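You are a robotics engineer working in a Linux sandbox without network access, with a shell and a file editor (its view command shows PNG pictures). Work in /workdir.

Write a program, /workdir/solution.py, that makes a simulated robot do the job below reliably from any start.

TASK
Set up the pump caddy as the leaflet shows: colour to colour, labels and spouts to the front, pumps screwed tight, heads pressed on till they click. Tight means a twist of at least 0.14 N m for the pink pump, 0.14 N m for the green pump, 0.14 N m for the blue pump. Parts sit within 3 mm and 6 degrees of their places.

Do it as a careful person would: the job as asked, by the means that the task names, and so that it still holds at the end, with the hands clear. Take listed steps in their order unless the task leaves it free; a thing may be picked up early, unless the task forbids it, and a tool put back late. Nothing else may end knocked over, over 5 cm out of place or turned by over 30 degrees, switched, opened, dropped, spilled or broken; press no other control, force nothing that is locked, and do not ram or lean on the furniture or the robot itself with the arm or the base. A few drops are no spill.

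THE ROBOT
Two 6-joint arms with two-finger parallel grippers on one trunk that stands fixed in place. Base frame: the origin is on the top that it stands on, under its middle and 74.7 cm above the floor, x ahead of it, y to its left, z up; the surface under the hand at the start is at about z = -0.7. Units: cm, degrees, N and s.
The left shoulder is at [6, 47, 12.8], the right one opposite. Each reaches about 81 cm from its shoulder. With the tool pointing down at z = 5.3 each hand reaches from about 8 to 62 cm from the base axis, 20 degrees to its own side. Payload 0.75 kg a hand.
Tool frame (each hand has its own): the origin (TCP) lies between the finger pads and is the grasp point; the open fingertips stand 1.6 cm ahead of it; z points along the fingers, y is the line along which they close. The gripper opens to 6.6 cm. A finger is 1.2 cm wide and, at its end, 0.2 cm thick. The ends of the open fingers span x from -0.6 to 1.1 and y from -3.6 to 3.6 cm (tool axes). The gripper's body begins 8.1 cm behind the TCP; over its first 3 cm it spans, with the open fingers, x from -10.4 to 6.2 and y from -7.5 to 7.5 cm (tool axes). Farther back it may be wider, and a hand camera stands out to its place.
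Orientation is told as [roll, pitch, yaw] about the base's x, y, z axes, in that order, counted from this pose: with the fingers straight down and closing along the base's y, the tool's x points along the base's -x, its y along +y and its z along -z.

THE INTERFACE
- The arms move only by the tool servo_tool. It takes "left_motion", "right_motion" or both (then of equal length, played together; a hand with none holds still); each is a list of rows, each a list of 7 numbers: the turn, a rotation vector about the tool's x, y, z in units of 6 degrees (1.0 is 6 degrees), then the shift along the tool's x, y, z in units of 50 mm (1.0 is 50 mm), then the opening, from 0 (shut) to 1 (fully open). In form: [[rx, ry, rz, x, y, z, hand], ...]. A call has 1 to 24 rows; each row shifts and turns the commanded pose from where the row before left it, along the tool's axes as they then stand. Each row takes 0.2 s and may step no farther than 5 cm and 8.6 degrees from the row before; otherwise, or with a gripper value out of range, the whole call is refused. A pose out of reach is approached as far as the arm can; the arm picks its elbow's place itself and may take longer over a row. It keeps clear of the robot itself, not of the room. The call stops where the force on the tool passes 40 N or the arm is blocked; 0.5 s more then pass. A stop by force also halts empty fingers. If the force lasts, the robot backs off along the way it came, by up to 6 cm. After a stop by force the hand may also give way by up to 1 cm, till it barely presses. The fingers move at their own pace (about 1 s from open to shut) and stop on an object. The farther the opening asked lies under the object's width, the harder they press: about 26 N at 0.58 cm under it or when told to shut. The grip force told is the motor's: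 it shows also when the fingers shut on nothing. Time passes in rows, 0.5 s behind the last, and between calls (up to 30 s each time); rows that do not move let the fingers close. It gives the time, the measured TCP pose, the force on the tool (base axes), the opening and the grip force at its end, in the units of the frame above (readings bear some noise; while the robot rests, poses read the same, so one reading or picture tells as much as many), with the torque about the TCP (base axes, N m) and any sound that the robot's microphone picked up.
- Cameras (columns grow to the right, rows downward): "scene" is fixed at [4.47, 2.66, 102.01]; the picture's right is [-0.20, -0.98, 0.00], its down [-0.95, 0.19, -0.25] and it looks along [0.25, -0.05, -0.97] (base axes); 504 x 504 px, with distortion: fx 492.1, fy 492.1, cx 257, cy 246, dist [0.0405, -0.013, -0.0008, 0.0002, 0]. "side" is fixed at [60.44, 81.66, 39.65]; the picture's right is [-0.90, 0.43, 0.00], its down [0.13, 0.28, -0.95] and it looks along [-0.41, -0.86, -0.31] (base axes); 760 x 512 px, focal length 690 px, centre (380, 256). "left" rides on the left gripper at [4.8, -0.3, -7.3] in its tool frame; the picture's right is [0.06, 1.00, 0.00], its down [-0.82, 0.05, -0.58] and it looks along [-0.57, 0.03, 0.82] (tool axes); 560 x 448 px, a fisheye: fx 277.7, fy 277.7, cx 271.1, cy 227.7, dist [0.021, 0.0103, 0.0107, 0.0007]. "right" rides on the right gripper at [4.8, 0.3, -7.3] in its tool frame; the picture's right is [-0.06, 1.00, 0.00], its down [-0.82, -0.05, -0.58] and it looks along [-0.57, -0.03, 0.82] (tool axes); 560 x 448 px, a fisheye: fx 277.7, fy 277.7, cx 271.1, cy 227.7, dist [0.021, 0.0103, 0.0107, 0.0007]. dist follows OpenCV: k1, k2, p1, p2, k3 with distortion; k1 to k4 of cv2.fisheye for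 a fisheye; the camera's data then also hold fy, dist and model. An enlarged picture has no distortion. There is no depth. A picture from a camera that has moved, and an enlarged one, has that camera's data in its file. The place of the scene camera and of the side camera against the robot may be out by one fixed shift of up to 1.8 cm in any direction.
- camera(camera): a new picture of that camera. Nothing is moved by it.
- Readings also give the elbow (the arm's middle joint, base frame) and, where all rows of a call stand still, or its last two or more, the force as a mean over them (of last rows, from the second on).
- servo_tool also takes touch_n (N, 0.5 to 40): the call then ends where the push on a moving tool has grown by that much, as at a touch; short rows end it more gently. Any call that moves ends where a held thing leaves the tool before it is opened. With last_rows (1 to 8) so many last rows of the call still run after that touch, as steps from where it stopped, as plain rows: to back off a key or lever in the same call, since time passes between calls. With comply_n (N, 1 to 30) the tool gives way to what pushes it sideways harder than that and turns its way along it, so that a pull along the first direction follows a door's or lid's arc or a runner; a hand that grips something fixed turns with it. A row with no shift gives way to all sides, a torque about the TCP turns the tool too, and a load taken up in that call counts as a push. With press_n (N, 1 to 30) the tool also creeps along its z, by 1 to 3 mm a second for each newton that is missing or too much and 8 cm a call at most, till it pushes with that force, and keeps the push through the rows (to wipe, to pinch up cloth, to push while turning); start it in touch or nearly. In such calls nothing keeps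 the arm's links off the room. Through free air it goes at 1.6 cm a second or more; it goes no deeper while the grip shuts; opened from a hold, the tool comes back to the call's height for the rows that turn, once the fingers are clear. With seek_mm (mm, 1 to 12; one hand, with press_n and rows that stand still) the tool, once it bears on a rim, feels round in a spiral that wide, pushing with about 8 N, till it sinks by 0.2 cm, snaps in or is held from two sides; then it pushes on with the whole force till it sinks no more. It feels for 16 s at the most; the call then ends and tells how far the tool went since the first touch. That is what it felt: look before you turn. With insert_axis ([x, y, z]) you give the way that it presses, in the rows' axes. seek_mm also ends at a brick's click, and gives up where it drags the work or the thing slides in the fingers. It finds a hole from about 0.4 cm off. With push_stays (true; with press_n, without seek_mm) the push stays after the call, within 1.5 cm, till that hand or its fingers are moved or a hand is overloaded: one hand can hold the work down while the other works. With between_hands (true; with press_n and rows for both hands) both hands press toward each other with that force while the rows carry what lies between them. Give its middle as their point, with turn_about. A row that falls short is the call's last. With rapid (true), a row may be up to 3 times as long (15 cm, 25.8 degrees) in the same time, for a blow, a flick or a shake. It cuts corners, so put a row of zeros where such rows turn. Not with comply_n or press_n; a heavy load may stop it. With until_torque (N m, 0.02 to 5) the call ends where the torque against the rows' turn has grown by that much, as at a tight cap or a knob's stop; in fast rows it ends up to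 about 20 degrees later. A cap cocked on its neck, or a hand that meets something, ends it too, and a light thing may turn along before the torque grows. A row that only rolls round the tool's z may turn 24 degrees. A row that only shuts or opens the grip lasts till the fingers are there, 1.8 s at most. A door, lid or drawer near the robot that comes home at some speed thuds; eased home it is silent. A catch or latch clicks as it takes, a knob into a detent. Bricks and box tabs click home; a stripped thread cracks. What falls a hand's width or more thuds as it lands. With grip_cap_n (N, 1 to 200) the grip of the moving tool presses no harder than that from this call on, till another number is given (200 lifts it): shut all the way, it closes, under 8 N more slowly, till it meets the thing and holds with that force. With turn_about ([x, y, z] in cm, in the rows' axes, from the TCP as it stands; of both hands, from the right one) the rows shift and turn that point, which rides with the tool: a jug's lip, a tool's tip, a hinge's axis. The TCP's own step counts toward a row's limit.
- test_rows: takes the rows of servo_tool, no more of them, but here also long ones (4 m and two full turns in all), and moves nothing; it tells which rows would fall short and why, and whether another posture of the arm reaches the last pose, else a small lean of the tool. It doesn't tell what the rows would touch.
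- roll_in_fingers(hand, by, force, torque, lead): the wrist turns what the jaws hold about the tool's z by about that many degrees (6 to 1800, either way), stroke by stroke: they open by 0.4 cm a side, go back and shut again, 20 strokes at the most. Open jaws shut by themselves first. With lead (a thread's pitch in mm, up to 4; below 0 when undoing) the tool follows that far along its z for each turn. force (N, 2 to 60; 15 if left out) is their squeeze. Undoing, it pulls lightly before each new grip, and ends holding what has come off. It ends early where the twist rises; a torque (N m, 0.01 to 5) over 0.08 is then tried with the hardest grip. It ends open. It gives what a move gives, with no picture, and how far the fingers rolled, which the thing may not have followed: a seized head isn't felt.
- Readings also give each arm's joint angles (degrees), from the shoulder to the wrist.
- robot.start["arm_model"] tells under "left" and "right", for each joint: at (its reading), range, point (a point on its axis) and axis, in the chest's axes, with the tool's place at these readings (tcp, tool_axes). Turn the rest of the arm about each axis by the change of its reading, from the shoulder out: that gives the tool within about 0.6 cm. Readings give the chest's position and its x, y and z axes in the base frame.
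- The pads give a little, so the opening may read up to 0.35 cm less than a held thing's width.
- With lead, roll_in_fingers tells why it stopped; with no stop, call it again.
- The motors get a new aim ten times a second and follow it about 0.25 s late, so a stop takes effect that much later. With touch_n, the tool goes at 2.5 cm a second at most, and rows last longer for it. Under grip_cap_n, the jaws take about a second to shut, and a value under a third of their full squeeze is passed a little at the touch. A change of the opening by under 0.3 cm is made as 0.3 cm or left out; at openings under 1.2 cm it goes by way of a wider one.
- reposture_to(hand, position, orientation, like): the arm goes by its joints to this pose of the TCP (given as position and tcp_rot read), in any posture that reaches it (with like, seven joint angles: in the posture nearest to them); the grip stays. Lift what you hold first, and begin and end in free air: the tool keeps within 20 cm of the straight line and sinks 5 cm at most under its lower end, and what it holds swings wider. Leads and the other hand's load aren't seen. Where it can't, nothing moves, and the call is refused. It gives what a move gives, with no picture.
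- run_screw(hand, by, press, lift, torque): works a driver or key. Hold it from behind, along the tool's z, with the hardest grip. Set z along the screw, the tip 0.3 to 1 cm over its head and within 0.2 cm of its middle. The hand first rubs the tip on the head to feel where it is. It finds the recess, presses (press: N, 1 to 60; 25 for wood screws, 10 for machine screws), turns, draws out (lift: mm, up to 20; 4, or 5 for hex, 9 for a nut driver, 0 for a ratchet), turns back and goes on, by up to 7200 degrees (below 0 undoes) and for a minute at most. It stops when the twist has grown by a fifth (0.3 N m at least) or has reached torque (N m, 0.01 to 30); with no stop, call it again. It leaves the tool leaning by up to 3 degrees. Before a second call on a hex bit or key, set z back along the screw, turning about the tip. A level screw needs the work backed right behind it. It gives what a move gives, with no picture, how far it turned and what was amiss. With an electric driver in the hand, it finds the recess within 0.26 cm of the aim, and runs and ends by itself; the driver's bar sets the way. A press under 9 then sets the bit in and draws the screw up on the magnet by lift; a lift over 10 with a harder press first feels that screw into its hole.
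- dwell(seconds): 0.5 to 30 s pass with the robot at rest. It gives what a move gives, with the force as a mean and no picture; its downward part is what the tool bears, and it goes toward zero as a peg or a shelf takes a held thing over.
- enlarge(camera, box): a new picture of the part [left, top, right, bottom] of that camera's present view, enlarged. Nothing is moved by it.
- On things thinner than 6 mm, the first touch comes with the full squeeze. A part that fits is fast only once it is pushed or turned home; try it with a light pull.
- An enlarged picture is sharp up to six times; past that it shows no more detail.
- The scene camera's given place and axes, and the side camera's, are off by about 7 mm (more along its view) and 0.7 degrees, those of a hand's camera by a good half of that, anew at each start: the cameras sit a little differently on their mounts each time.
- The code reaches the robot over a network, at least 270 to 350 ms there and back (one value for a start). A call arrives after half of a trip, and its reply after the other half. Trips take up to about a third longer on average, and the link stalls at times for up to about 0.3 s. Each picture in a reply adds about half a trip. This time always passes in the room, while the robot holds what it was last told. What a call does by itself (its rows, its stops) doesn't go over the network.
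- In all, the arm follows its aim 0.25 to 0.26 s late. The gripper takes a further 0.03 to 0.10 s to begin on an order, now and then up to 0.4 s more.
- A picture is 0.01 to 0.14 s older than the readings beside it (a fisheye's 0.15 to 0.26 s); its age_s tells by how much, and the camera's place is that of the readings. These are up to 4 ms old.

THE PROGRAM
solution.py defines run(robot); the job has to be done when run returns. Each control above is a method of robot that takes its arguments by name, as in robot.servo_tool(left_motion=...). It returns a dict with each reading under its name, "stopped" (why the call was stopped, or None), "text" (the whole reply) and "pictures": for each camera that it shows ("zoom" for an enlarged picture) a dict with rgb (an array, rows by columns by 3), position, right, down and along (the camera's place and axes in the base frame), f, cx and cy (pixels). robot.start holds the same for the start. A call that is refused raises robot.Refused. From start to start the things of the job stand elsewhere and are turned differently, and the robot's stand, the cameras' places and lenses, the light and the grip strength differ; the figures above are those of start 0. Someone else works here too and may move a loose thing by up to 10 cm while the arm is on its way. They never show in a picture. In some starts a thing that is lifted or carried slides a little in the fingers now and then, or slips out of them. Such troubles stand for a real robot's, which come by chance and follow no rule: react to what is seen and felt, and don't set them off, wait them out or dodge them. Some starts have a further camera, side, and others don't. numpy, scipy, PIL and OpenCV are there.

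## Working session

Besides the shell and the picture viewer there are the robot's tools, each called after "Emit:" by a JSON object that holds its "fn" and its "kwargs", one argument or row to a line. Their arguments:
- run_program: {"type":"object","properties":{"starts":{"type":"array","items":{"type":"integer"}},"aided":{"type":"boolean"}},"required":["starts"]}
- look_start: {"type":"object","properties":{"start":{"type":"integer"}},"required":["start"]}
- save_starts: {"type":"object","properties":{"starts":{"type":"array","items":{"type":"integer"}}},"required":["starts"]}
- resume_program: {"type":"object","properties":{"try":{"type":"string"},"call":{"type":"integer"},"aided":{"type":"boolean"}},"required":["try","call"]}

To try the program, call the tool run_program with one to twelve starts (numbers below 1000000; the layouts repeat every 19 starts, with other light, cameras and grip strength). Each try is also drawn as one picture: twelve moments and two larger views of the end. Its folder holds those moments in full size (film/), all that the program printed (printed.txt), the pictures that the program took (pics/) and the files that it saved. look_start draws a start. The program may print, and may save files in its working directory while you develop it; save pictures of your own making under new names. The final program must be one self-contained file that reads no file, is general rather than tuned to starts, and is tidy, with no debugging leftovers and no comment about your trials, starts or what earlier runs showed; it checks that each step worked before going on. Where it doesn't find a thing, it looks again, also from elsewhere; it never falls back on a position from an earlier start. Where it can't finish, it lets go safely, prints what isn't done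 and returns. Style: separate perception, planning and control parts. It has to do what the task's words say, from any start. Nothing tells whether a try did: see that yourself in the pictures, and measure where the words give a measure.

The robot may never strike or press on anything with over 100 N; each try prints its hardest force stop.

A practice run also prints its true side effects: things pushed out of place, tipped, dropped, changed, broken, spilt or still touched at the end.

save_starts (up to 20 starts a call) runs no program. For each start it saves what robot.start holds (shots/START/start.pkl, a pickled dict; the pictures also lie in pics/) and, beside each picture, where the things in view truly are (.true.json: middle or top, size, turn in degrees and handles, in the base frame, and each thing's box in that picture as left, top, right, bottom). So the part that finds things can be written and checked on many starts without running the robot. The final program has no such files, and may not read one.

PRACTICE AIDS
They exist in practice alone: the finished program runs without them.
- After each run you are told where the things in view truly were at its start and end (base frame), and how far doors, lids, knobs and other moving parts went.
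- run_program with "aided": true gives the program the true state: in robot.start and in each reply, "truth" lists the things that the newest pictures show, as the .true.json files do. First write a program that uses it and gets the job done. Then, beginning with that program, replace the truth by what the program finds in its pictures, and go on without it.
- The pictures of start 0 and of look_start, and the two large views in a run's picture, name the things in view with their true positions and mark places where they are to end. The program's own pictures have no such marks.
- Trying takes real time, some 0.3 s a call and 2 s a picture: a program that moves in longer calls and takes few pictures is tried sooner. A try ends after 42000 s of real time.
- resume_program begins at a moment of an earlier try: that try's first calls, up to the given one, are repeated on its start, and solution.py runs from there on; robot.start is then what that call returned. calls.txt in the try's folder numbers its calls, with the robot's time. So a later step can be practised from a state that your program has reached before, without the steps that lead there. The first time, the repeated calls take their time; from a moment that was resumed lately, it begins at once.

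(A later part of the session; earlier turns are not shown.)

```bash
cd /workdir && cat src/50_planning*
```

```text
# ======================================================================================
# Planning
# ======================================================================================

FINGER_SKIN = np.vstack([Solid(FINGER_WEDGE).skin(0.5), Solid(FINGER_KNUCKLE).skin(1.2)])
BODY_SKIN = np.vstack([solid.skin(1.8) for solid in HAND_BODY.solids])
FOREARM_RADIUS = 4.0
SAFE_LEVEL = BOTTLE_HEIGHT + 2.5
PARKED = np.array([-24.0, -25.0, 105.0, 0.0, 100.0, -24.0])  # each arm beside its own shoulder, out of the view


def is_parked(arm):
    return abs(arm.q - PARKED).max() < 8


def finger_points(opening):
    one = FINGER_SKIN + [0, opening / 2, 0]
    return np.vstack([one, one * [1, -1, 1]])


class Space:
    """Tells how near points come to a set of things."""

    def __init__(self, things):
        placed = [(solid, thing.pose) for thing in things for solid in thing.shape.solids]
        self.middles = np.array([apply(T, solid.middle) for solid, T in placed])
        self.radii = np.array([solid.radius for solid, _ in placed])
        self.normals = [solid.normals @ T[:3, :3].T for solid, T in placed]
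        self.offsets = [solid.offsets + normals @ T[:3, 3] for (solid, T), normals in zip(placed, self.normals)]

    def clearance(self, points, limit=4.0):
        bounds = cdist(self.middles, points) - self.radii[:, None]
        for k in np.flatnonzero(bounds.min(1) < limit):
            near = points[bounds[k] < limit]
            if len(near):
                limit = min(limit, (near @ self.normals[k].T - self.offsets[k]).max(1).min())
        return limit


def strain(q):
    """How awkward a posture is for precise work; infinite where the arm should not go."""
    if q is None or not (abs(q[0]) < 120 and -95 < q[1] < 66 and 25 < q[2] < 165 and abs(q[3]) < 150
                         and 14 < q[4] < 123 and abs(q[5]) < 168):
        return math.inf
    return (max(0, 55 - q[2]) / 25) ** 2 + (max(0, 40 - q[4]) / 25) ** 2 + (q[3] / 110) ** 2 + 0.4 * (q[5] / 165) ** 4


def arm_clearance(arm, space, q, opening, load=None):
    """How near the hand, its load (points in the tool's frame) and the forearm come to things."""
    tool = arm.tool_at(q)
    points = [finger_points(opening), BODY_SKIN] + ([load] if load is not None else [])
    joints = apply(arm.calibration.base, arm.kinematics.chain(q)[1][[2, 4]])
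    return min(space.clearance(apply(tool, np.vstack(points))),
               space.clearance(np.linspace(*joints, 9), 4.0 + FOREARM_RADIUS) - FOREARM_RADIUS)


def stride(arm, start, end):
    """About how far the hand's outer parts move between two postures."""
    poses = [arm.kinematics.forward(q) for q in np.linspace(start, end, 5)]
    twists = np.array([twist_between(a, b) for a, b in zip(poses, poses[1:])])
    return np.linalg.norm(twists[:, :3], axis=1).sum(), np.linalg.norm(twists[:, 3:], axis=1).sum()


def raised(arm, q, level):
    """The posture with the tool no lower than the level, drawn towards the shoulder if need be."""
    tool = arm.tool_at(q)
    if tool[2, 3] > level - 0.5:
        return q
    inward = unit((arm.shoulder - tool[:3, 3]) * [1, 1, 0])
    for pull in range(0, 21, 2):
        higher = arm.solve(shifted(tool, Z * (level - tool[2, 3]) + inward * pull))
        if strain(higher) < math.inf:
            return higher
    return None


def ways_up(arm, q, level):
    """Ways from a posture up to a level: straight up, or else first a step aside."""
    yield [q, raised(arm, q, level)]
    tool = arm.tool_at(q)
    inward = unit((arm.shoulder - tool[:3, 3]) * [1, 1, 0])
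    for distance, turn in itertools.product((7, 13), (0, 45, -45, 80, -80, 110, -110)):
        aside = arm.solve(shifted(tool, rot(Z * turn * DEG) @ inward * distance))
        if strain(aside) < math.inf:
            yield [q, aside, raised(arm, aside, level)]


def plan_route(arm, world, goal, margin=2.0):
    """Postures between which the joints can move evenly to the goal without touching anything."""
    space = Space(world.obstacles(arm.held))
    load = apply(arm.hold, arm.held.shape.skin) if arm.held else None

    @functools.lru_cache(maxsize=None)
    def clearance(q):
        return arm_clearance(arm, space, np.array(q), arm.width, load)

    ends = [(arm.tool_at(q)[:3, 3], clearance(tuple(q))) for q in (arm.q, goal)]

    def free(route, margin):
        if any(q is None for q in route):
            return False
        for start, end in zip(route, route[1:]):
            shift, turn = stride(arm, start, end)
            for q in np.linspace(start, end, 2 + int((shift + 12 * turn) / 1.5)):
                here = arm.tool_at(q)[:3, 3]
                needed = min([margin] + [gap - 0.15 for point, gap in ends if np.linalg.norm(here - point) < 12])
                if clearance(tuple(q)) < needed:
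                    return False
        return True

    levels = np.arange(min(point[2] for point, _ in ends), 42, 3.0)
    if np.linalg.norm((ends[0][0] - ends[1][0])[:2]) > 9:  # go over the tallest loose part, wherever it may have been put
        points = finger_points(arm.width) if load is None else load
        high = SAFE_LEVEL - min((points @ arm.tool_at(q)[2, :3]).min() for q in (arm.q, goal))
        levels = np.r_[np.arange(high, 42, 3.0), levels[levels < high][::-1]]
    for needed, count in ((margin, 1), (margin, None), (0.55 * margin, None)):
        for level in levels:
            up, down = (next((way for way in itertools.islice(ways_up(arm, q, level), count) if free(way, needed)), None)
                        for q in (arm.q, goal))
            if up and down and free([up[-1], down[-1]], needed):
                route = up + down[::-1]
                return [q for last, q in zip(route, route[1:]) if q is not last]
    raise Trouble(f"the {arm.side} arm has no free way")


Leg = collections.namedtuple("Leg", "arm grip start end cost final")  # an arm takes a part at `start` to `end`


def opening_for(part, grip):
    return min(grip.width + part.spare, FULL_OPENING) if grip.width else 0.0


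def backed(tool, distance):
    return tool @ pose(position=-Z * distance)


def stand_off(arm, tool, distance):
    """The tool drawn back along its fingers; near the end of the arm's reach also leant towards the shoulder."""
    axis = unit(np.cross(Z, arm.shoulder - tool[:3, 3]))
    for lean in (0, 2, 4, 6, 8):
        leant = nudged(backed(tool, distance), np.r_[0, 0, 0, axis * lean * DEG])
        q = arm.solve(leant)
        if q is not None and q[2] > 36:
            break
    return leant


class GripPlanner:
    """Chooses the arm and the grip for moving a part, by way of free spots if no one grip will do."""

    RELAY_COST, SPOTS = 2.5, 10

    def __init__(self, arms, world, part):
        self.world, self.part = world, part
        self.space = Space(world.obstacles(part))
        self.holds = list(itertools.product(arms, filter(self.fits, part.grips)))
        self.known_costs = {}

    def fits(self, grip):
        """Whether the open hand slides over the part to this grip without meeting it."""
        own = Space([self.part.at(np.eye(4))])
        points = np.vstack([finger_points(opening_for(self.part, grip)), BODY_SKIN])
        return all(own.clearance(apply(backed(grip.tool, back), points)) > 0.2 for back in (0, 1.5, 3))

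    def cost_at(self, arm, grip, place):
        """What it costs to take or leave the part at this pose; infinite if that cannot be done."""
        tool = place @ grip.tool
        if tool[2, 2] > -0.2:
            return math.inf
        key = (arm.side, *np.round(tool[:3].ravel() + 1e-6, 2))
        if key not in self.known_costs:
            self.known_costs[key] = self.tool_cost(arm, tool, opening_for(self.part, grip), self.part.lift(place))
        return self.known_costs[key]

    def tool_cost(self, arm, tool, opening, lift):
        postures = []
        for T in (tool, backed(tool, self.part.approach), shifted(tool, Z * lift)):
            postures.append(arm.solve(T))
            if strain(postures[-1]) == math.inf or abs(postures[-1] - postures[0]).max() > 45:
                return math.inf
        tips = self.space.clearance(apply(tool, finger_points(opening)), 1.0)
        body = min(self.space.clearance(apply(tool, BODY_SKIN), 2.0),
                   arm_clearance(arm, self.space, postures[1], opening) + 0.4)
        if tips < 0.1 or body < 0.35:
            return math.inf
        return 0.5 * (strain(postures[0]) + max(map(strain, postures))) + max(0, 0.5 - tips) + max(0, 2 - body)

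    def options(self, place):
        """For each hold its least cost at this pose, and how the part is thought turned for that."""
        ways = [place @ pose(rot(Z * turn)) for turn in self.part.turns]
        costs = np.array([[self.cost_at(arm, grip, way) for way in ways] for arm, grip in self.holds])
        return costs.min(1), [ways[k] for k in costs.argmin(1)]

    def spots(self, up):
        """Resting poses on the roomiest parts of the work top, each with what it costs."""
        part, space = self.part, Space(self.world.obstacles(self.part)[:-3] + self.world.obstacles()[-2:])
        found = []
        for x, y in itertools.product(np.arange(-26, 20, 5), (-16.0, -5.0, 1.0, 7.0, 12.0, 16.0)):
            places = []
            for yaw in np.arange(0, part.FULL_TURN, 30 * DEG) if ground_level(x, y) <= 0 else ():
                place = part.resting(up, yaw, x, y, ground_level(x, y))
                points = apply(place, part.shape.skin)
                room = min(space.clearance(points), np.linalg.norm(points[:, :2] - self.world.base[:2, 3], axis=1).min() - 9)
                if room > 2.0 and abs(points[:, 1] - BOARD_FRONT).min() > 1.0:
                    places.append((0.3 * (4 - room) + 0.02 * np.linalg.norm(place[:2, 3] - part.seat[:2, 3]), place))
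            if places:
                found.append(places)
        return sum(sorted(found, key=lambda places: min(cost for cost, _ in places))[:self.SPOTS], [])

    def plan(self, setbacks):
        """The next leg of the part's way to its seat. `setbacks` adds to the cost of holds that have failed."""
        part = self.part
        grip_costs = np.array([grip.cost for _, grip in self.holds])
        takes, starts = self.options(part.pose)
        takes = takes + [setbacks.get(hold, 0) for hold in self.holds]
        leaves, ends = self.options(part.seat)
        leaves = leaves + grip_costs
        goals = [(leaves if part.ready_to_seat else leaves + math.inf, ends)]
        for up in part.rests():
            if (takes + goals[0][0]).min() < takes.min() + leaves.min() + self.RELAY_COST:
                break
            known = np.min([leaves] + [costs for costs, _ in goals], axis=0)
            spots = [(extra, *self.options(place)) for extra, place in self.spots(up)]
            for _ in range(2):
                onward = [self.RELAY_COST + extra + (costs + known).min() for extra, costs, _ in spots]
                arrivals = [costs + 0.3 * grip_costs + more for (_, costs, _), more in zip(spots, onward)]
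                known = np.min([known] + arrivals, axis=0)
            goals += [(costs, ways) for costs, (_, _, ways) in zip(arrivals, spots)]
            if min((takes + costs).min() for costs, _ in goals) < 12:
                break
        totals = np.array([takes + costs for costs, _ in goals])
        goal, hold = np.unravel_index(totals.argmin(), totals.shape)
        if totals[goal, hold] == math.inf:
            raise Trouble(f"no arm can bring the {part.name} to its place")
        return Leg(*self.holds[hold], starts[hold], goals[goal][1][hold], totals[goal, hold], goal == 0)


def plan_on_seat(arms, world, part, grips, rolled=None):
    """The arm and the grip for working on a part in its seat; if `rolled` is given, with the wrist turned so far."""
    space, options = Space(world.obstacles(part, part.host)), []
    for arm, grip in itertools.product(arms, grips):
        tool = part.pose @ grip.tool
        postures = [arm.solve(tool), arm.solve(stand_off(arm, tool, part.approach))]
        cost = sum(map(strain, postures)) / 2 + grip.cost + 0.3 * is_parked(arm)
        if cost < math.inf:
            room = min(arm_clearance(arm, space, q, opening_for(part, grip)) for q in postures)
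            cost += 0 if rolled is None else abs(postures[0] @ arm.kinematics.roll - rolled) / 30
            options += [(cost + max(0, 1 - room), arm, grip)] if room > 0.1 else []
    if not options:
        raise Trouble(f"no arm gets at the {part.name} in its place")
    return min(options, key=lambda option: option[0])[1:]


def far_seats_first(parts):
    """An order in which the hand need not reach over the parts that it has already put in."""
    source = np.mean([part.last_seen for part in parts], axis=0)
    return sorted(parts, key=lambda part: -np.linalg.norm(part.seat[:3, 3] - source))


def aimed_view(arm, target, azimuth, slope, distance):
    """The tool's pose from which the hand camera looks at a point from that bearing and slope (0: from above)."""
    outward = np.array([math.cos(azimuth), math.sin(azimuth), 0])
    eye = target + distance * (outward * math.sin(slope) + Z * math.cos(slope))
    lean = slope - 25 * DEG
    along = -Z * math.cos(lean) - outward * math.sin(lean)
    closing = np.cross(outward, Z)
    R = np.c_[np.cross(closing, along), closing, along]
    return pose(R, eye - R @ arm.calibration.mount[:3, 3])


View = collections.namedtuple("View", "cost arm posture eye")


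def plan_views(arms, world, target, slopes, distance, margin=2.5):
    """The views that the hand cameras can get of a point, from these slopes in degrees."""
    space, views = Space(world.obstacles()), []
    for arm, azimuth, slope in itertools.product(arms, np.arange(0, 360, 20) * DEG, slopes):
        tool = aimed_view(arm, target, azimuth, slope * DEG, distance)
        q = arm.solve(tool)
        if strain(q) < math.inf and arm_clearance(arm, space, q, FULL_OPENING) > margin:
            views.append(View(strain(q) + 0.6 * is_parked(arm), arm, q, apply(tool, arm.calibration.mount[:3, 3])))
    return views


def best_view(views, gain, taken):
    """The view that gains most, away from those already taken; None if there is none worth taking."""
    gains = [(gain(view.eye), view) for view in views if all(np.linalg.norm(view.eye - other.eye) > 7 for other in taken)]
    worth = [(gained - 0.3 * view.cost, view) for gained, view in gains if gained > 0.5]
    return max(worth, key=lambda option: option[0])[1] if worth else None
```

```bash
cd /workdir && cat src/60_control*; cat dev/rec.py dev/drop.py dev/build.py
```

```text
# ======================================================================================
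# Control
# ======================================================================================

class Friction:
    """Each joint stops short of its aim: by its sag, and by a dead band against the way that it was moving.

    Both have a fixed share and one that grows with the joint's load. They are tracked as the arm moves.
    """

    TYPICAL = [[0, 0.17, 0, 0], [0, 0.45, -0.16, 0.08], [0, 0.3, -0.09, 0.04],
               [0, 0.12, -0.5, 0.4], [0, 0.18, 0, 0.3], [0, 0.17, 0, 0]]
    DOUBT = [[0.15, 0.08, 0, 0], [0.3, 0.2, 0.03, 0.03], [0.3, 0.2, 0.03, 0.03],
             [0.1, 0.08, 0.3, 0.3], [0.12, 0.1, 0.3, 0.3], [0.15, 0.08, 0, 0]]
    DRIFT = np.array([[0.12, 0.03], [0.25, 0.15], [0.25, 0.12], [0.1, 0.04], [0.15, 0.05], [0.15, 0.03]])

    def __init__(self):
        self.state = np.array(self.TYPICAL, float)
        self.covariance = np.array([np.diag(doubt) ** 2 for doubt in self.DOUBT])

    @staticmethod
    def terms(ways, torques):
        return np.c_[np.ones(6), ways, torques, ways * abs(torques)]

    def lead(self, ways, torques):
        return (self.terms(ways, torques) * self.state).sum(1)

    def learn(self, ways, torques, lags, travel):
        self.covariance[:, [0, 1], [0, 1]] += (self.DRIFT * np.clip(travel / 25, 0.3, 1.0)) ** 2
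        for joint in np.flatnonzero(ways):
            h, P = self.terms(ways, torques)[joint], self.covariance[joint]
            gain = P @ h / (h @ P @ h + 0.12 ** 2)
            self.state[joint] += gain * np.clip(lags[joint] - h @ self.state[joint], -1.2, 1.2)
            self.covariance[joint] = P - np.outer(gain, h @ P)
        self.state[:, [1, 3]] = np.maximum(self.state[:, [1, 3]], [0.03, 0.0])


def told_tool(reply, side):
    turn = Rotation.from_euler("xyz", reply[side + "_tcp_rot"], degrees=True).as_matrix()
    return pose(turn @ FINGERS_DOWN, reply[side + "_position"])


class Arm:
    """One arm with its hand. Poses are the tool's true ones, in the world."""

    ROW_SHIFT, ROW_TURN, ROW_ROLL, ROWS = 4.8, 8.3 * DEG, 23.0, 24
    COARSENESS = [1.5, 4.0, 2.0, 0.7, 0.7, 0.3]  # how loath each joint is to be used for a small correction
    STIFFNESS = np.array([0.75, 4.6, 4.0, 0.18, 0.65, 0.18])  # N m for each degree that a joint is held back
    MOST_GIVE = 6.0  # degrees by which a joint may be held back in pressing
    CALLS_PER_RESET = 14

    def __init__(self, robot, side):
        self.robot, self.side = robot, side
        self.kinematics = Kinematics(robot.start, side)
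        self.told_mount = inverse(told_tool(robot.start, side)) @ Picture(robot.start["pictures"][side]).told
        self.calibration = Calibration(self.kinematics, np.eye(4), self.told_mount)
        self.friction = Friction()
        self.aim = told_tool(robot.start, side)  # where the motors are told to put the tool, in the base frame
        self.aim_age = math.inf  # rows add to the aim, so it is known less well with each call
        self.opening = FULL_OPENING
        self.correction = np.eye(4)  # from the calibrated pose to the one that the last picture showed
        self.held, self.hold, self.grip = None, None, None  # the part in the fingers, its pose in the tool's frame
        self.sounds = ""
        self.read(robot.start)

    def read(self, reply):
        q = np.array(reply[self.side + "_joint angles"])[Kinematics.JOINTS]
        self.q = self.kinematics.refine(q, told_tool(reply, self.side))
        self.width = reply[self.side + "_width"]
        self.twist = reply[self.side + "_wrist_torque"][2]  # against screwing down
        self.sounds += str(reply.get("heard") or "")
        self.reply = reply  # DEV
        return reply.get("stopped")

    def tool_at(self, q):
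        return self.correction @ self.calibration.tool(q)

    @property
    def tool(self):
        return self.tool_at(self.q)

    @property
    def load(self):
        """The pose of the held part."""
        return self.tool @ self.hold

    @property
    def grips_load(self):
        return abs(self.width + 0.15 - self.grip.width) < 0.5

    @property
    def shoulder(self):
        return apply(self.calibration.base, self.kinematics.shoulder)

    @property
    def rolled(self):
        """How far the wrist stands turned in the way that screws down, in degrees."""
        return self.q @ self.kinematics.roll

    def solve(self, target):
        return self.calibration.solve(inverse(self.correction) @ target)

    def rates(self, q, point):
        """The twist at a point of the tool's frame for each degree of each joint."""
        tool, axes = self.tool_at(q), np.kron(np.eye(2), self.calibration.base[:3, :3])
        return carrying(tool[:3, 3], apply(tool, point)) @ axes @ self.kinematics.jacobian(q)[1]

    def torques(self, q):
        return self.kinematics.torques(q, self.held.mass if self.held else 0.0)

    def lead(self, q, ways):
        return self.friction.lead(ways, self.torques(q))

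    # ---- commands to the robot

    def forget_aim(self):
        self.aim_age = math.inf

    def reset_aim(self):
        """Sets the motors' aim to where the arm is; to be done in free air."""
        aim = self.kinematics.forward(self.q + self.lead(self.q, np.zeros(6)))
        turn = Rotation.from_matrix(aim[:3, :3] @ FINGERS_DOWN).as_euler("xyz", degrees=True)
        with contextlib.suppress(self.robot.Refused):
            self.read(self.robot.reposture_to(hand=self.side, position=aim[:3, 3].tolist(), orientation=turn.tolist(),
                                              like=np.insert(self.q, 2, 0.0).tolist()))
            self.aim, self.aim_age = aim, 0

    def play(self, moves, **options):
        """Plays moves of the tool in its own axes, one a row. Tells why it stopped, if it did."""
        for first in range(0, len(moves), self.ROWS):
            batch = moves[first:first + self.ROWS]
            rows = [np.r_[rot_vector(T[:3, :3]) / (6 * DEG), T[:3, 3] / 5, self.opening / FULL_OPENING].tolist()
                    for T in batch]
            try:
                stopped = self.read(self.robot.servo_tool(**{self.side + "_motion": rows}, **options))
            except self.robot.Refused as refusal:
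                raise Trouble(f"a move of the {self.side} arm was refused: {refusal}") from None
            self.aim, self.aim_age = rigid(functools.reduce(np.matmul, batch, self.aim)), self.aim_age + 1
            if stopped:
                log("stopped", stopped[:150])
                self.aim, self.aim_age = self.kinematics.forward(self.q), math.inf
                return stopped
        return None

    def send(self, aims):
        """Plays aims of the tool in the base frame, one a row where they are near enough."""
        steps = [self.aim]
        for end in aims:
            last = steps[-1]
            twist = twist_between(last, end)
            count = math.ceil(max(np.linalg.norm(twist[:3]) / self.ROW_SHIFT,
                                  np.linalg.norm(twist[3:]) / self.ROW_TURN, 1e-6))
            steps += [nudged(last, twist * (k + 1) / count) for k in range(count)]
        return self.play([inverse(a) @ b for a, b in zip(steps, steps[1:])])

    def roll(self, degrees, pace=ROW_ROLL, **options):
        """Turns the last joint alone, by `pace` degrees a row at most."""
        count = math.ceil(max(abs(degrees), 1e-6) / pace)
        return self.play([pose(rot(Z * degrees * DEG / count))] * count, **options)

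    def set_opening(self, opening):
        self.opening = opening
        self.play([np.eye(4)])

    # ---- moves

    def follow(self, path, free=True):
        """Leads the joints along a path, one posture a row, each ahead by what its friction takes."""
        aims, ways, turned_at, start = [], np.zeros(6), self.q.copy(), self.q
        for q in path:
            moved = q - turned_at
            ways = np.where(abs(moved) > 0.06, np.sign(moved), ways)
            turned_at = np.where((abs(moved) > 0.06) | (moved * ways > 0), q, turned_at)
            aims.append(q + self.lead(q, ways))
        stopped = self.send([self.kinematics.forward(q) for q in aims + aims[-1:] * 2])
        if free and not stopped:
            self.friction.learn(ways, self.torques(self.q), aims[-1] - self.q, abs(self.q - start).max())
        return stopped

    def travel(self, route):
        """Moves the joints evenly from posture to posture, easing off at each."""
        if self.aim_age > self.CALLS_PER_RESET:
            self.reset_aim()
        path, last, pace = [], self.q, 0.7 if self.held else 0.95
        for q in route:
            shift, turn = stride(self, last, q)
            rows = max(shift / self.ROW_SHIFT, turn / self.ROW_TURN) / pace
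            speeds = np.minimum(np.minimum(np.arange(1, rows + 3), np.arange(1, rows + 3)[::-1]), 2.5)
            path += [last + (q - last) * share for share in np.cumsum(speeds) / speeds.sum()]
            last = q
        stopped = self.follow(path)
        if stopped:
            raise Trouble(f"the {self.side} arm was stopped on its way: {stopped}")

    def straight(self, target, step):
        """Postures that lead the tool straight to the target, `step` apart."""
        start = self.tool
        twist = twist_between(start, target)
        count = math.ceil(max(np.linalg.norm(twist[:3]), 15 * np.linalg.norm(twist[3:]), 1e-6) / step)
        path = [self.solve(nudged(start, twist * (k + 1) / count)) for k in range(count)]
        if any(q is None or np.any(q < self.kinematics.limits[:, 0]) or np.any(q > self.kinematics.limits[:, 1])
               for q in path) or abs(np.diff([self.q] + path, axis=0)).max() > 25:
            raise Trouble(f"the {self.side} arm cannot reach there")
        return path

    def move(self, target, step=1.2):
        stopped = self.follow(self.straight(target, step))
        if stopped:
            raise Trouble(f"the {self.side} hand was stopped: {stopped}")

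    def push(self, target, step=0.5):
        """Moves straight towards a target that the tool may not get to. Gives by how much it fell short."""
        way = unit(target[:3, 3] - self.tool[:3, 3])
        self.follow(self.straight(target, step), free=False)
        log("push left", fmt(twist_between(self.tool, target)), "F", self.reply[self.side + "_contact_force"], "w", self.width)
        return way @ (target[:3, 3] - self.tool[:3, 3])

    def press(self, target, force, point):
        """Bears straight down with a force (N) at a point of the tool's frame, keeping the tool over the target."""
        q = self.straight(shifted(target, Z * (self.tool[2, 3] - target[2, 3])), 5.0)[-1]
        give = -force * self.rates(q, point)[2] / (100 * DEG) / self.STIFFNESS
        give /= max(1.0, abs(give).max() / self.MOST_GIVE)
        aim = self.kinematics.forward(q + give + self.lead(q, np.clip((q + give - self.q) / 0.1, -1, 1)))
        stopped = self.send([blend(self.aim, aim, share) for share in (0.4, 0.7, 1.0, 1.0)])
        log("press %.0f left" % force, fmt(twist_between(self.tool, target)), "F", self.reply[self.side + "_contact_force"], "give", give, self.reply.get("heard", ""))
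        return stopped

    def relax(self):
        """Takes the push off whatever the hand touches."""
        self.follow([self.q], free=False)

    def settle(self, target, point=(0, 0, 0), shift=0.06, turn=0.7 * DEG, tries=5):
        """Corrects the last small error as it shows at a point of the tool's frame, best with the finest joints."""
        allowed = np.r_[shift, shift, 0.22, np.broadcast_to(turn, 3)]
        for n in range(tries + 1):
            tool = self.tool
            miss = carrying(tool[:3, 3], apply(tool, point)) @ twist_between(tool, target) / allowed
            if abs(miss).max() < 1 or n == tries:
                break
            J = self.rates(self.q, point) / allowed[:, None]
            self.follow([self.q + np.linalg.solve(J.T @ J + np.diag(self.COARSENESS) ** 2, J.T @ miss)])
        log("settled", n, fmt(miss * allowed))

import pickle,traceback
class Rec:
    def __init__(s,robot): s.r=robot; s.start=robot.start; s.Refused=robot.Refused; s.log=[('start',{},dict(robot.start))]; s.truth={}; s.note(robot.start); s.t=0; globals()['REC']=s
    def note(s,o):
        for t in o.get('truth') or []: s.truth[t['name']]=t
        s.t=o.get('time_s',getattr(s,'__dict__').get('t',0))
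    def __getattr__(s,n):
        def f(**k):
            try: o=getattr(s.r,n)(**k)
            except s.Refused as e: log('REFUSED',n,str(e)[:200]); raise
            s.log.append((n,k,dict(o))); s.note(o)
            if o.get('heard'): log('HEARD',o['heard'])
            return o
        return f
    def save(s):
        chunk,size,k=[],0,0
        for e in s.log+[None]:
            if e is None or size>30e6: pickle.dump(chunk,open('log%02d.pkl'%k,'wb')); chunk,size,k=[],0,k+1
            if e is not None: chunk.append(e); size+=sum(p['rgb'].nbytes for p in (e[2].get('pictures') or {}).values())+6000
        pickle.dump(KEPT,open('kept.pkl','wb'))
np.set_printoptions(precision=2,suppress=True,linewidth=190,floatmode='fixed',sign=' ')
def rpy2R(rpy): return Rotation.from_euler('xyz',rpy,degrees=True).as_matrix()@FINGERS_DOWN
def fmt(tw): return str(tw/np.r_[1,1,1,DEG,DEG,DEG])
KEPT=[]; REC=None; LOGFILE=open('log.txt','w')
def log(*a):
    print('[%d %.0f]'%(len(REC.log)-1,REC.t) if REC else '',*a,file=LOGFILE,flush=True)
def truth_of(part):
    n={'pink bottle':'pink shampoo bottle','green bottle':'green conditioner bottle','blue bottle':'blue body wash bottle','trough':'drip trough'}.get(part.name) or part.name.replace('head','pump head')
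    t=REC.truth.get(n); return t and (t['centre'],t['yaw'],t['tilt'])
def keep_picture(p,fit):
    marks=[]
    for thing,points,normals,targets,sure,trust in fit.matches:
        marks.append(np.c_[p.project(apply(thing.pose,points)),fit.misses(thing,points,normals,targets),sure])
    KEPT.append(dict(call=len(REC.log)-1 if REC else 0,told=p.told,pose=p.pose,white=p.white,marks=np.vstack(marks) if marks else np.zeros((0,4)),things=[(t.name,t.pose,t.seen) for t in fit.things],
        priors=[(n,pr,c) for (n,_,c),pr in zip(fit.free,fit.priors)]))
_run=run
def run(robot):
    rb=Rec(robot)
    try: _run(rb)
    except Exception: log(traceback.format_exc()); print(traceback.format_exc()[-600:])
    finally: log('END'); rb.save()

# dev only: open the fingers in the middle of some carries
_play=Arm.play; BUDGET={}; RNG=[None]
def _dropping(self,moves,**options):
    part=self.held
    if RNG[0] is None: RNG[0]=np.random.default_rng(int(self.robot.start['pictures']['scene']['rgb'].sum()))
    if part is not None and len(moves)>3 and not part.caught:
        if part.name not in BUDGET: BUDGET[part.name]=RNG[0].integers(*DROP_ROWS[part.kind]) if RNG[0].random()<DROP_P[part.kind] else None
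        left=BUDGET[part.name]
        if left is not None and left>=len(moves): BUDGET[part.name]-=len(moves)
        elif left is not None:
            BUDGET[part.name]=None
            if left>18: _play(self,moves[:left-10]); moves=moves[left-10:]; left=10
            moves=(list(moves)+[np.eye(4)]*3)[:left+3]
            rows=[np.r_[rot_vector(T[:3,:3])/(6*DEG),T[:3,3]/5,0 if k<left else min(1,(self.width+.8)/6.6)].tolist() for k,T in enumerate(moves)]
            self.read(self.robot.servo_tool(**{self.side+'_motion':rows}))
            log('DROP',part.name,self.load[:3,3])
            self.read(self.robot.servo_tool(**{self.side+'_motion':[[0]*7]}))
            self.aim=rigid(functools.reduce(np.matmul,moves,self.aim)); self.aim_age=math.inf
            return 'dropped'
    return _play(self,moves,**options)
Arm.play=_dropping
DROP_ROWS={'trough':(4,26),'bottle':(4,28),'pump':(12,32),'head':(4,26)}
DROP_P={'trough':1,'bottle':1,'pump':.34,'head':.5}
import glob,sys
parts=sorted(glob.glob('/workdir/src/*.py'))+sys.argv[1:]
open('/workdir/solution.py','w').write(''.join(open(p).read() for p in parts))
```

```bash
cd /workdir && cat src/70_task*
```

```text
# ======================================================================================
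# The job: getting about and looking
# ======================================================================================

class Station:
    """The arms and the cameras at the work place."""

    SEARCH_POINTS = ((0, 0), (18, 4), (-18, 4), (0, 14), (0, -13), (-34, 6), (33, 4), (20, -12), (-20, -12))

    def __init__(self, robot):
        self.robot = robot
        self.arms = [Arm(robot, side) for side in SIDES]
        self.scene = SceneCamera(robot)
        self.world, self.eyes = None, {}

    def go(self, arm, goal, margin=2.0):
        """Brings an arm to a posture, with the other arm out of the way."""
        if goal is None:
            raise Trouble(f"the {arm.side} arm cannot reach there")
        for other in self.arms:
            if other is not arm and goal is not PARKED:
                self.park(other)
        arm.travel(plan_route(arm, self.world, goal, margin))
        arm.correction = np.eye(4)

    def park(self, *arms):
        for arm in arms:
            if not is_parked(arm):
                self.go(arm, PARKED)
                arm.forget_aim()  # a stop of the other arm changes this one's aim too

    def survey(self):
        self.park(*self.arms)
        self.scene.survey()

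    def prepare(self):
        for arm in self.arms:
            arm.travel([q for q in (raised(arm, arm.q, 26), PARKED) if q is not None])
        self.world = self.scene.find_caddy() or self.scene.find_caddy()
        if self.world is None:
            raise Trouble("the caddy is not to be seen")
        self.scene.survey()
        for arm in self.arms:
            arm.calibration = Calibration(arm.kinematics, self.world.base, arm.told_mount)
            self.eyes[arm] = HandCamera(self.robot, arm, self.world)
            self.calibrate(arm)
            self.world.base = arm.calibration.base

    def calibrate(self, arm):
        """Looks at the caddy from postures as unlike as may be, to learn how the arm's readings err."""
        eye, used, good = self.eyes[arm], [], 0
        while good < 6 and len(used) < 10:
            first = good == 0
            slopes, distance, margin = ((15, 30), 27, 3.9) if first else ((10, 28, 45, 60), 21, 2.5)
            views = plan_views([arm], self.world, CADDY_SIZE * Z, slopes, distance, margin)
            if not views:
                break
            view = max(views, key=lambda view: min([np.linalg.norm(view.posture - q) for q in used] + [90]) - 30 * view.cost)
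            used.append(view.posture)
            self.go(arm, view.posture, margin - 0.4)
            picture = eye.shoot()
            if first:
                eye.fix_mount()
            if eye.first_fix() if first else eye.fix_hand():
                good += 1
                eye.white = picture.white if eye.white is None else eye.white
        log("calib", arm.calibration.values[:12], arm.calibration.values[12:18], arm.calibration.values[18:])
        if good < 2:
            raise Trouble(f"the {arm.side} hand's camera does not make out the caddy")

    def look(self, arm):
        if arm.held and not arm.grips_load:
            raise Trouble(f"the {arm.held.name} has slipped from the fingers")
        self.eyes[arm].look()
        return self.eyes[arm]

    def look_round(self, target, slopes, distance, count, gain=lambda eye: 1.0):
        """Looks at a point from one place after another. Yields the camera that has looked."""
        taken = []
        while len(taken) < count:
            view = best_view(plan_views(self.arms, self.world, target, slopes, distance), gain, taken)
            if view is None:
                return
            taken.append(view)
            view.arm.opening = FULL_OPENING
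            self.go(view.arm, view.posture)
            yield self.look(view.arm)

    def examine(self, part):
        """Looks at a part from close by until two views agree on how it lies. If none do, it is lost."""
        for eye in self.look_round(part.last_seen, (15, 35), 21, 3):
            found = eye.search(part)
            log("examine", part.name, None if found is None else (found[:3, 3], found[2, :3]))
            if found is not None:
                agreed = abs(apply(found, part.shape.vertices) - apply(part.pose, part.shape.vertices)).max() < 0.9
                if not agreed:
                    part.lose()
                part.note(found)
                if isinstance(part, Bottle):
                    eye.read_label(part)
                if agreed:
                    return
        part.lose()

    def search(self, part):
        """Finds a part anew: from above, then with the hand cameras near its last place and all over the work top."""
        self.survey()
        if part.seated:
            self.inspect([part])
        elif part.pose is not None:
            self.examine(part)
        points = sorted(self.SEARCH_POINTS, key=lambda point: np.linalg.norm(point - part.last_seen[:2]))
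        for point, count in [(part.last_seen[:2], 3)] + [(point, 1) for point in points]:
            for eye in self.look_round(np.r_[point, 4], (20, 45), 23, count) if part.pose is None else ():
                found = eye.search(part)
                if found is not None:
                    part.note(found)
                    self.examine(part)
                if part.pose is not None:
                    break
        if part.pose is None:
            raise Trouble(f"the {part.name} is not to be found")

    def take_stock(self, part):
        """After a mishap with a part: finds it, and looks whether the parts in the caddy have stayed there."""
        self.search(part)
        others = [other for other in self.world.parts if other.seated and other.host is self.world.caddy and other is not part]
        if others:
            self.inspect(others)

    def find_label(self, bottle):
        """Looks at the sides of a standing bottle until it is known which one bears the label."""
        for eye in self.look_round(apply(bottle.pose, LABEL_HEIGHT * Z), (40, 52, 64), 20, 5,
                                   lambda point: bottle.shows_to(point, self.world.things(bottle))):
            eye.sight(bottle, bottle.pose)
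            eye.read_label(bottle)
            if bottle.label_known:
                return

    def inspect(self, parts):
        """Looks at parts in the caddy; at those that do not show well or do not seem right, from elsewhere too."""
        doubted, unseen = list(parts), set(parts)

        def shown(part, point):
            return part.shows_to(point, self.world.things(part))

        middle = np.mean([part.last_seen for part in parts], axis=0)
        for eye in self.look_round(middle, (28, 45), 22, 3, lambda point: sum(shown(part, point) for part in doubted)):
            for part in list(doubted):
                found = eye.locate(part, part.pose, 0.15, 1.5)
                if found is not None:
                    part.note(found)
                    unseen.discard(part)
                    if isinstance(part, Bottle):
                        eye.read_label(part)
                    if part.done and shown(part, eye.picture.pose[:3, 3]) > 0.5:
                        doubted.remove(part)
                log("inspect", part.name, found is not None, part.done, part in doubted, None if found is None else (found[:3, 3], "%.1f" % (yaw_of(found) / DEG)))
            if not doubted:
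                break
        for part in unseen:
            part.lose()


# ======================================================================================
# The job: handling the parts
# ======================================================================================

class Fitter:
    """Takes the parts to their seats and fastens them there."""

    NUDGES = 0.15 * np.array([[0, 0, 0], [0, 0, 0], X, -X, Y, -Y])  # where to aim, try by try, at an opening
    WOUND_BACK, WOUND_ON, WRIST_END = -150.0, 138.0, 164.0  # the wrist's roll in screwing, degrees
    SHAKE = 14.0  # degrees by which the open hand rolls to and fro to come free of a part
    TWIST_RISE = 0.09  # N m
    TWIST_FREE, TWIST_TIGHT, TWIST_FULL = 0.12, 0.2, 0.27  # N m as read, with about 0.05 of the wrist's own friction
    CLICK_FORCES = (14, 18, 22, 26, 30, 35)  # N

    def __init__(self, station):
        self.station, self.arms, self.world = station, station.arms, station.world

    # ---- taking and leaving

    def close_in(self, arm, part, grip, place):
        """Brings the open fingers round a resting part, looking on the way. Gives the part's pose."""
        arm.opening = opening_for(part, grip)
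        self.station.go(arm, arm.solve(stand_off(arm, place @ grip.tool, part.approach)))
        place = self.station.look(arm).sight(part, place)
        arm.move(stand_off(arm, place @ grip.tool, part.approach - 1.5))
        place = self.station.look(arm).sight(part, place)
        lag = arm.push(backed(place @ grip.tool, 0.9))
        if lag > 0.7 or arm.push(place @ grip.tool) > max(0.45, lag + 0.3):
            raise Trouble(f"the fingers met something on their way to the {part.name}")
        arm.settle(place @ grip.tool, shift=0.1, turn=1.0 * DEG, tries=3)
        return place

    def shut(self, arm, part, grip):
        arm.grip = grip
        arm.set_opening(0.0)
        log("gripped", part.name, arm.width, arm.reply[arm.side + "_grip_force"])
        if not arm.grips_load:
            raise Trouble(f"the fingers did not close on the {part.name}")

    def take(self, part, leg):
        arm = leg.arm
        place = self.close_in(arm, part, leg.grip, leg.start)
        self.shut(arm, part, leg.grip)
        arm.held, arm.hold, part.seated = part, inverse(arm.tool) @ place, False
        self.station.look(arm)
        arm.move(shifted(arm.tool, Z * part.lift(place)))

    def draw_back(self, arm, part):
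        """Draws the open hand back from a part, and makes sure that the part does not come along on a finger."""
        tool, place = arm.tool, part.pose
        clear = stand_off(arm, tool, part.approach)
        for shake in (part.clings, True, True):
            for way in (1, -1) if shake else ():
                arm.roll(way * math.copysign(self.SHAKE, self.WOUND_ON - arm.solve(tool) @ arm.kinematics.roll))
            arm.move(blend(tool, clear, 1.6 / part.approach))
            eye = self.station.look(arm)
            along = arm.tool @ inverse(tool) @ place
            found = eye.locate(part, along)
            if found is None or np.linalg.norm((found - along)[:3, 3]) > 0.7:
                break
            log("CLINGS", part.name, (found - along)[:3, 3])
            arm.push(tool)
        arm.move(clear)

    def let_go(self, arm):
        """Opens the fingers, draws back and looks how the part has come to rest."""
        part = arm.held
        arm.relax()
        part.pose, arm.held = arm.load, None
        arm.set_opening(opening_for(part, arm.grip))
        self.draw_back(arm, part)
        self.station.look(arm).sight(part, part.pose)

    @staticmethod
    def over(arm, end, height):
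        """The tool's pose that holds the load so high over a pose."""
        return shifted(end, Z * height) @ inverse(arm.hold)

    def hover(self, arm, end, height, leading=0.0):
        """Holds the load right over its goal, most exactly at the height `leading` on its axis."""
        target = self.over(arm, end, height)
        arm.move(target)
        reach = np.linalg.norm(arm.held.shape.vertices[:, :2], axis=1).max()
        arm.settle(target, apply(arm.hold, Z * leading), turn=np.array([0.7 * DEG, 0.7 * DEG, 0.04 / reach]))

    def set_down(self, arm, end):
        """Leaves the load in a resting pose."""
        lift = arm.held.lift(end)
        self.station.go(arm, arm.solve(self.over(arm, end, lift + 0.8)))
        self.station.look(arm)
        self.hover(arm, end, lift - 0.8)
        for height in (0.5, 0.0, -0.4, -0.8):
            if arm.push(self.over(arm, end, height)) > 0.25 + max(height, 0):
                break
        self.let_go(arm)

    # ---- putting in

    def sink(self, arm, end, height):
        """Lowers the load to a height over its goal, pressing if it sticks. Tells whether it got there."""
        target = self.over(arm, end, height)
        arm.push(target)
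        for share in (0.4, 1.0):
            if arm.tool[2, 3] - target[2, 3] > 0.15 + 0.15 * share:
                arm.press(target, share * arm.held.seating_force, apply(arm.hold, arm.held.middle))
        log("sunk to", arm.load[:3, 3] - end[:3, 3], "of %.2f" % height)
        return arm.tool[2, 3] - target[2, 3] < 0.33

    def enter(self, arm, end, gate):
        """Brings the load into the opening that it meets at this height. Gives the pose of the seat as found."""
        part = arm.held
        leading = part.shape.vertices[:, 2].min() + part.gates[0] - gate
        for nudge in self.NUDGES:
            goal = shifted(end, nudge)
            arm.move(self.over(arm, goal, gate + 1.0))
            self.station.look(arm)
            self.hover(arm, goal, gate + 0.35, leading)
            if self.sink(arm, goal, max(gate - 0.65, part.proud - 0.05)):
                return goal
            arm.move(shifted(arm.tool, 0.6 * Z))
        raise Trouble(f"the {part.name} does not go in")

    def insert(self, arm, end):
        """Puts the load in its seat."""
        part = arm.held
        turn, above = inverse(part.seat) @ end, self.over(arm, end, part.lift(end))
        if isinstance(part, Head):  # from right above, it would hide the stem
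            above = shifted(above, 4 * above[:3, 1] * np.sign(above[:3, 1] @ (arm.shoulder - above[:3, 3])))
        self.station.go(arm, arm.solve(above))
        eye = self.station.look(arm)
        if isinstance(part.host, Part):
            found = eye.locate(part.host, part.host.pose, 0.1, 1.0)
            if found is not None:
                part.host.pose = shifted(part.host.pose, np.clip((found - part.host.pose)[:3, 3], -0.2, 0.2) * [1, 1, 0])
        end = part.seat @ turn
        for gate in part.gates:
            goal = self.enter(arm, end, gate)
        if not part.proud:
            self.sink(arm, goal, -0.1)
        if isinstance(part, Head) and not arm.grip.lean:  # leaning, the wrist is too soft to press straight
            self.click(arm, goal)
        self.let_go(arm)
        log("inserted", part.name, part.seated, part.fastened, part.pose[:3, 3])

    # ---- fastening

    def click(self, arm, end):
        """Presses the held head ever harder until it is heard to click."""
        head, home, arm.sounds = arm.held, self.over(arm, end, 0.0), ""
        for force in self.CLICK_FORCES:
            stopped = arm.press(home, force, arm.hold[:3, 3])
            head.fastened = head.caught = bool(re.search("snap|click", arm.sounds))
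            if head.fastened or stopped or arm.tool[2, 3] < home[2, 3] - 0.45:
                return

    def press_on(self, head):
        """Grips a head on its stem from above, turns its spout to the front and presses it home."""
        arm, grip = plan_on_seat(self.arms, self.world, head, head.pressing_grips)
        place = self.close_in(arm, head, grip, head.pose)
        self.shut(arm, head, grip)
        arm.held, arm.hold = head, inverse(arm.tool) @ place
        arm.push(self.over(arm, head.seat, head.height_over_seat))
        if not head.fastened:
            self.click(arm, head.seat)
        self.let_go(arm)
        head.fastened = head.caught = head.fastened or head.seated and head.height_over_seat < 0.12

    def stroke(self, arm, snug):
        """Turns the gripped collar on until it is tight or the wrist is at its end. Gives the greatest twist."""
        if not snug:
            arm.press(arm.tool, 2.5, np.zeros(3))
            stopped = arm.roll(self.WOUND_ON - arm.rolled, 12.0, until_torque=self.TWIST_RISE)
            log("stroke to %.0f twist %.2f" % (arm.rolled, arm.twist), arm.tool[:3, 3], arm.reply[arm.side + "_contact_force"], arm.width)
            if not stopped and arm.twist < self.TWIST_FREE:
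                return arm.twist
        start, width, twists = arm.tool[:3, 3], arm.width, [0.0]
        while len(twists) < 12 and max(twists) < self.TWIST_FULL and arm.rolled < self.WRIST_END:
            arm.roll(4.0)
            twists.append(arm.twist)
            log("  slice %.0f twist %.2f" % (arm.rolled, arm.twist), arm.tool[:3, 3] - start, arm.reply[arm.side + "_contact_force"], arm.width)
            slipping = np.linalg.norm(arm.tool[:3, 3] - start) > 0.25 or arm.width < width - 0.06
            if slipping or len(twists) > 4 and max(twists) < self.TWIST_FREE:
                break
        return max(twists)

    def tighten(self, pump):
        """Screws a pump down until it holds the twist in two grips running and its collar is at the shoulder."""
        arm, grip = plan_on_seat(self.arms, self.world, pump, pump.twisting_grips, self.WOUND_BACK)
        place = self.close_in(arm, pump, grip, pump.pose)
        yaw, held_twist = yaw_of(place), False
        for _ in range(12):
            begin = arm.rolled
            self.shut(arm, pump, grip)
            tight = self.stroke(arm, held_twist) >= self.TWIST_TIGHT
            turned = arm.rolled - begin
            arm.relax()
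            arm.set_opening(opening_for(pump, grip))
            arm.roll(-turned)
            arm.reset_aim()
            place = level_pose(*self.station.look(arm).sight(pump, place)[:3, 3], yaw)
            log("STROKE turned %.0f tight %s height %.2f" % (turned, tight, pump.height_over_seat), place[:3, 3], truth_of(pump))
            pump.caught = pump.height_over_seat < pump.proud + 0.2
            pump.fastened = tight and held_twist and turned < 40 and pump.height_over_seat < 0.3
            if pump.fastened or not pump.seated:
                break
            held_twist = tight
            arm.settle(place @ grip.tool, shift=0.08, turn=np.array([0.7, 0.7, 5]) * DEG, tries=4)
        self.draw_back(arm, pump)

    # ---- one part from where it lies to done

    def advance(self, part, setbacks):
        """Does the next thing that the part needs."""
        if isinstance(part, Bottle) and part.upright and not part.label_known:
            self.station.find_label(part)
        if not (part.seated or part.caught):
            leg = GripPlanner(self.arms, self.world, part).plan(setbacks)
            log("LEG", part.name, leg.arm.side, "lean", leg.grip.lean, "at", leg.grip.point, "cost %.2f" % leg.cost, leg.final, leg.end[:3, 3])
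            setbacks[leg.arm, leg.grip] += 0.4
            self.take(part, leg)
            (self.insert if leg.final else self.set_down)(leg.arm, leg.end)
        if (part.seated or part.caught) and not part.done:
            (self.tighten if isinstance(part, Pump) else self.press_on)(part)

    def free_hand(self, arm):
        """After a mishap: puts back what the hand still holds, and draws the hand clear."""
        part = arm.held
        if part and arm.grips_load and not part.caught:
            with contextlib.suppress(Trouble):
                if part.over_seat(arm.load):
                    arm.move(shifted(arm.tool, Z * max(0.5, part.lift(arm.load) - (arm.load - part.seat)[2, 3])))
                self.set_down(arm, part.pose)
        if arm.held:
            if arm.grips_load:
                self.lower_to_rest(arm)
            part.pose, arm.held = arm.load, None
            part.lose()
        if not is_parked(arm):
            arm.set_opening(min(arm.width + 1.0, FULL_OPENING))
            for target in (backed(arm.tool, 4), backed(arm.tool, 2), shifted(arm.tool, 2 * Z)):
                with contextlib.suppress(Trouble):
                    arm.move(target)
                    break

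    @staticmethod
    def lower_to_rest(arm):
        """Lowers the load onto whatever is under it."""
        with contextlib.suppress(Trouble):
            while apply(arm.load, arm.held.shape.vertices)[:, 2].min() > -BOARD_THICKNESS:
                if arm.push(shifted(arm.tool, -Z)) > 0.7:
                    break
            arm.relax()

    def install(self, part, attempts=10):
        """Works on a part until it is done, or the same thing has gone wrong again and again."""
        setbacks, troubles, unsure = collections.Counter(), collections.Counter(), False
        for _ in range(attempts):
            try:
                if unsure or part.pose is None:
                    self.station.take_stock(part)
                if part.host_in_place and not part.done:
                    self.advance(part, setbacks)
                unsure = False
            except Trouble as trouble:
                print(f"Setback: {trouble}.")
                log("TROUBLE", part.name, trouble)
                troubles[str(trouble)] += 1
                unsure = True
                for arm in self.arms:
                    self.free_hand(arm)
            if part.done and not unsure or not part.host_in_place or max(troubles.values(), default=0) > 2:
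                return


def assemble(station):
    """Takes the leaflet's steps in their order, and goes on only when a step has worked."""
    fitter, steps = Fitter(station), station.world.steps
    rounds = [0] * len(steps)
    while True:
        step = next((k for k, parts in enumerate(steps) if not all(part.done for part in parts)), None)
        if step is None or rounds[step] == 3:
            return
        rounds[step] += 1
        for part in far_seats_first(steps[step]):
            if not part.done:
                fitter.install(part)
        if all(part.done for part in steps[step]):
            station.inspect(steps[step])


def run(robot):
    station = Station(robot)
    try:
        station.prepare()
        assemble(station)
        station.park(*station.arms)
    except Trouble as trouble:
        print(f"Stopped: {trouble}.")
    left = [part.name for part in station.world.parts if not part.done] if station.world else ["everything"]
    print("Not done: " + ", ".join(left) + "." if left else "The pump caddy is set up.")
```

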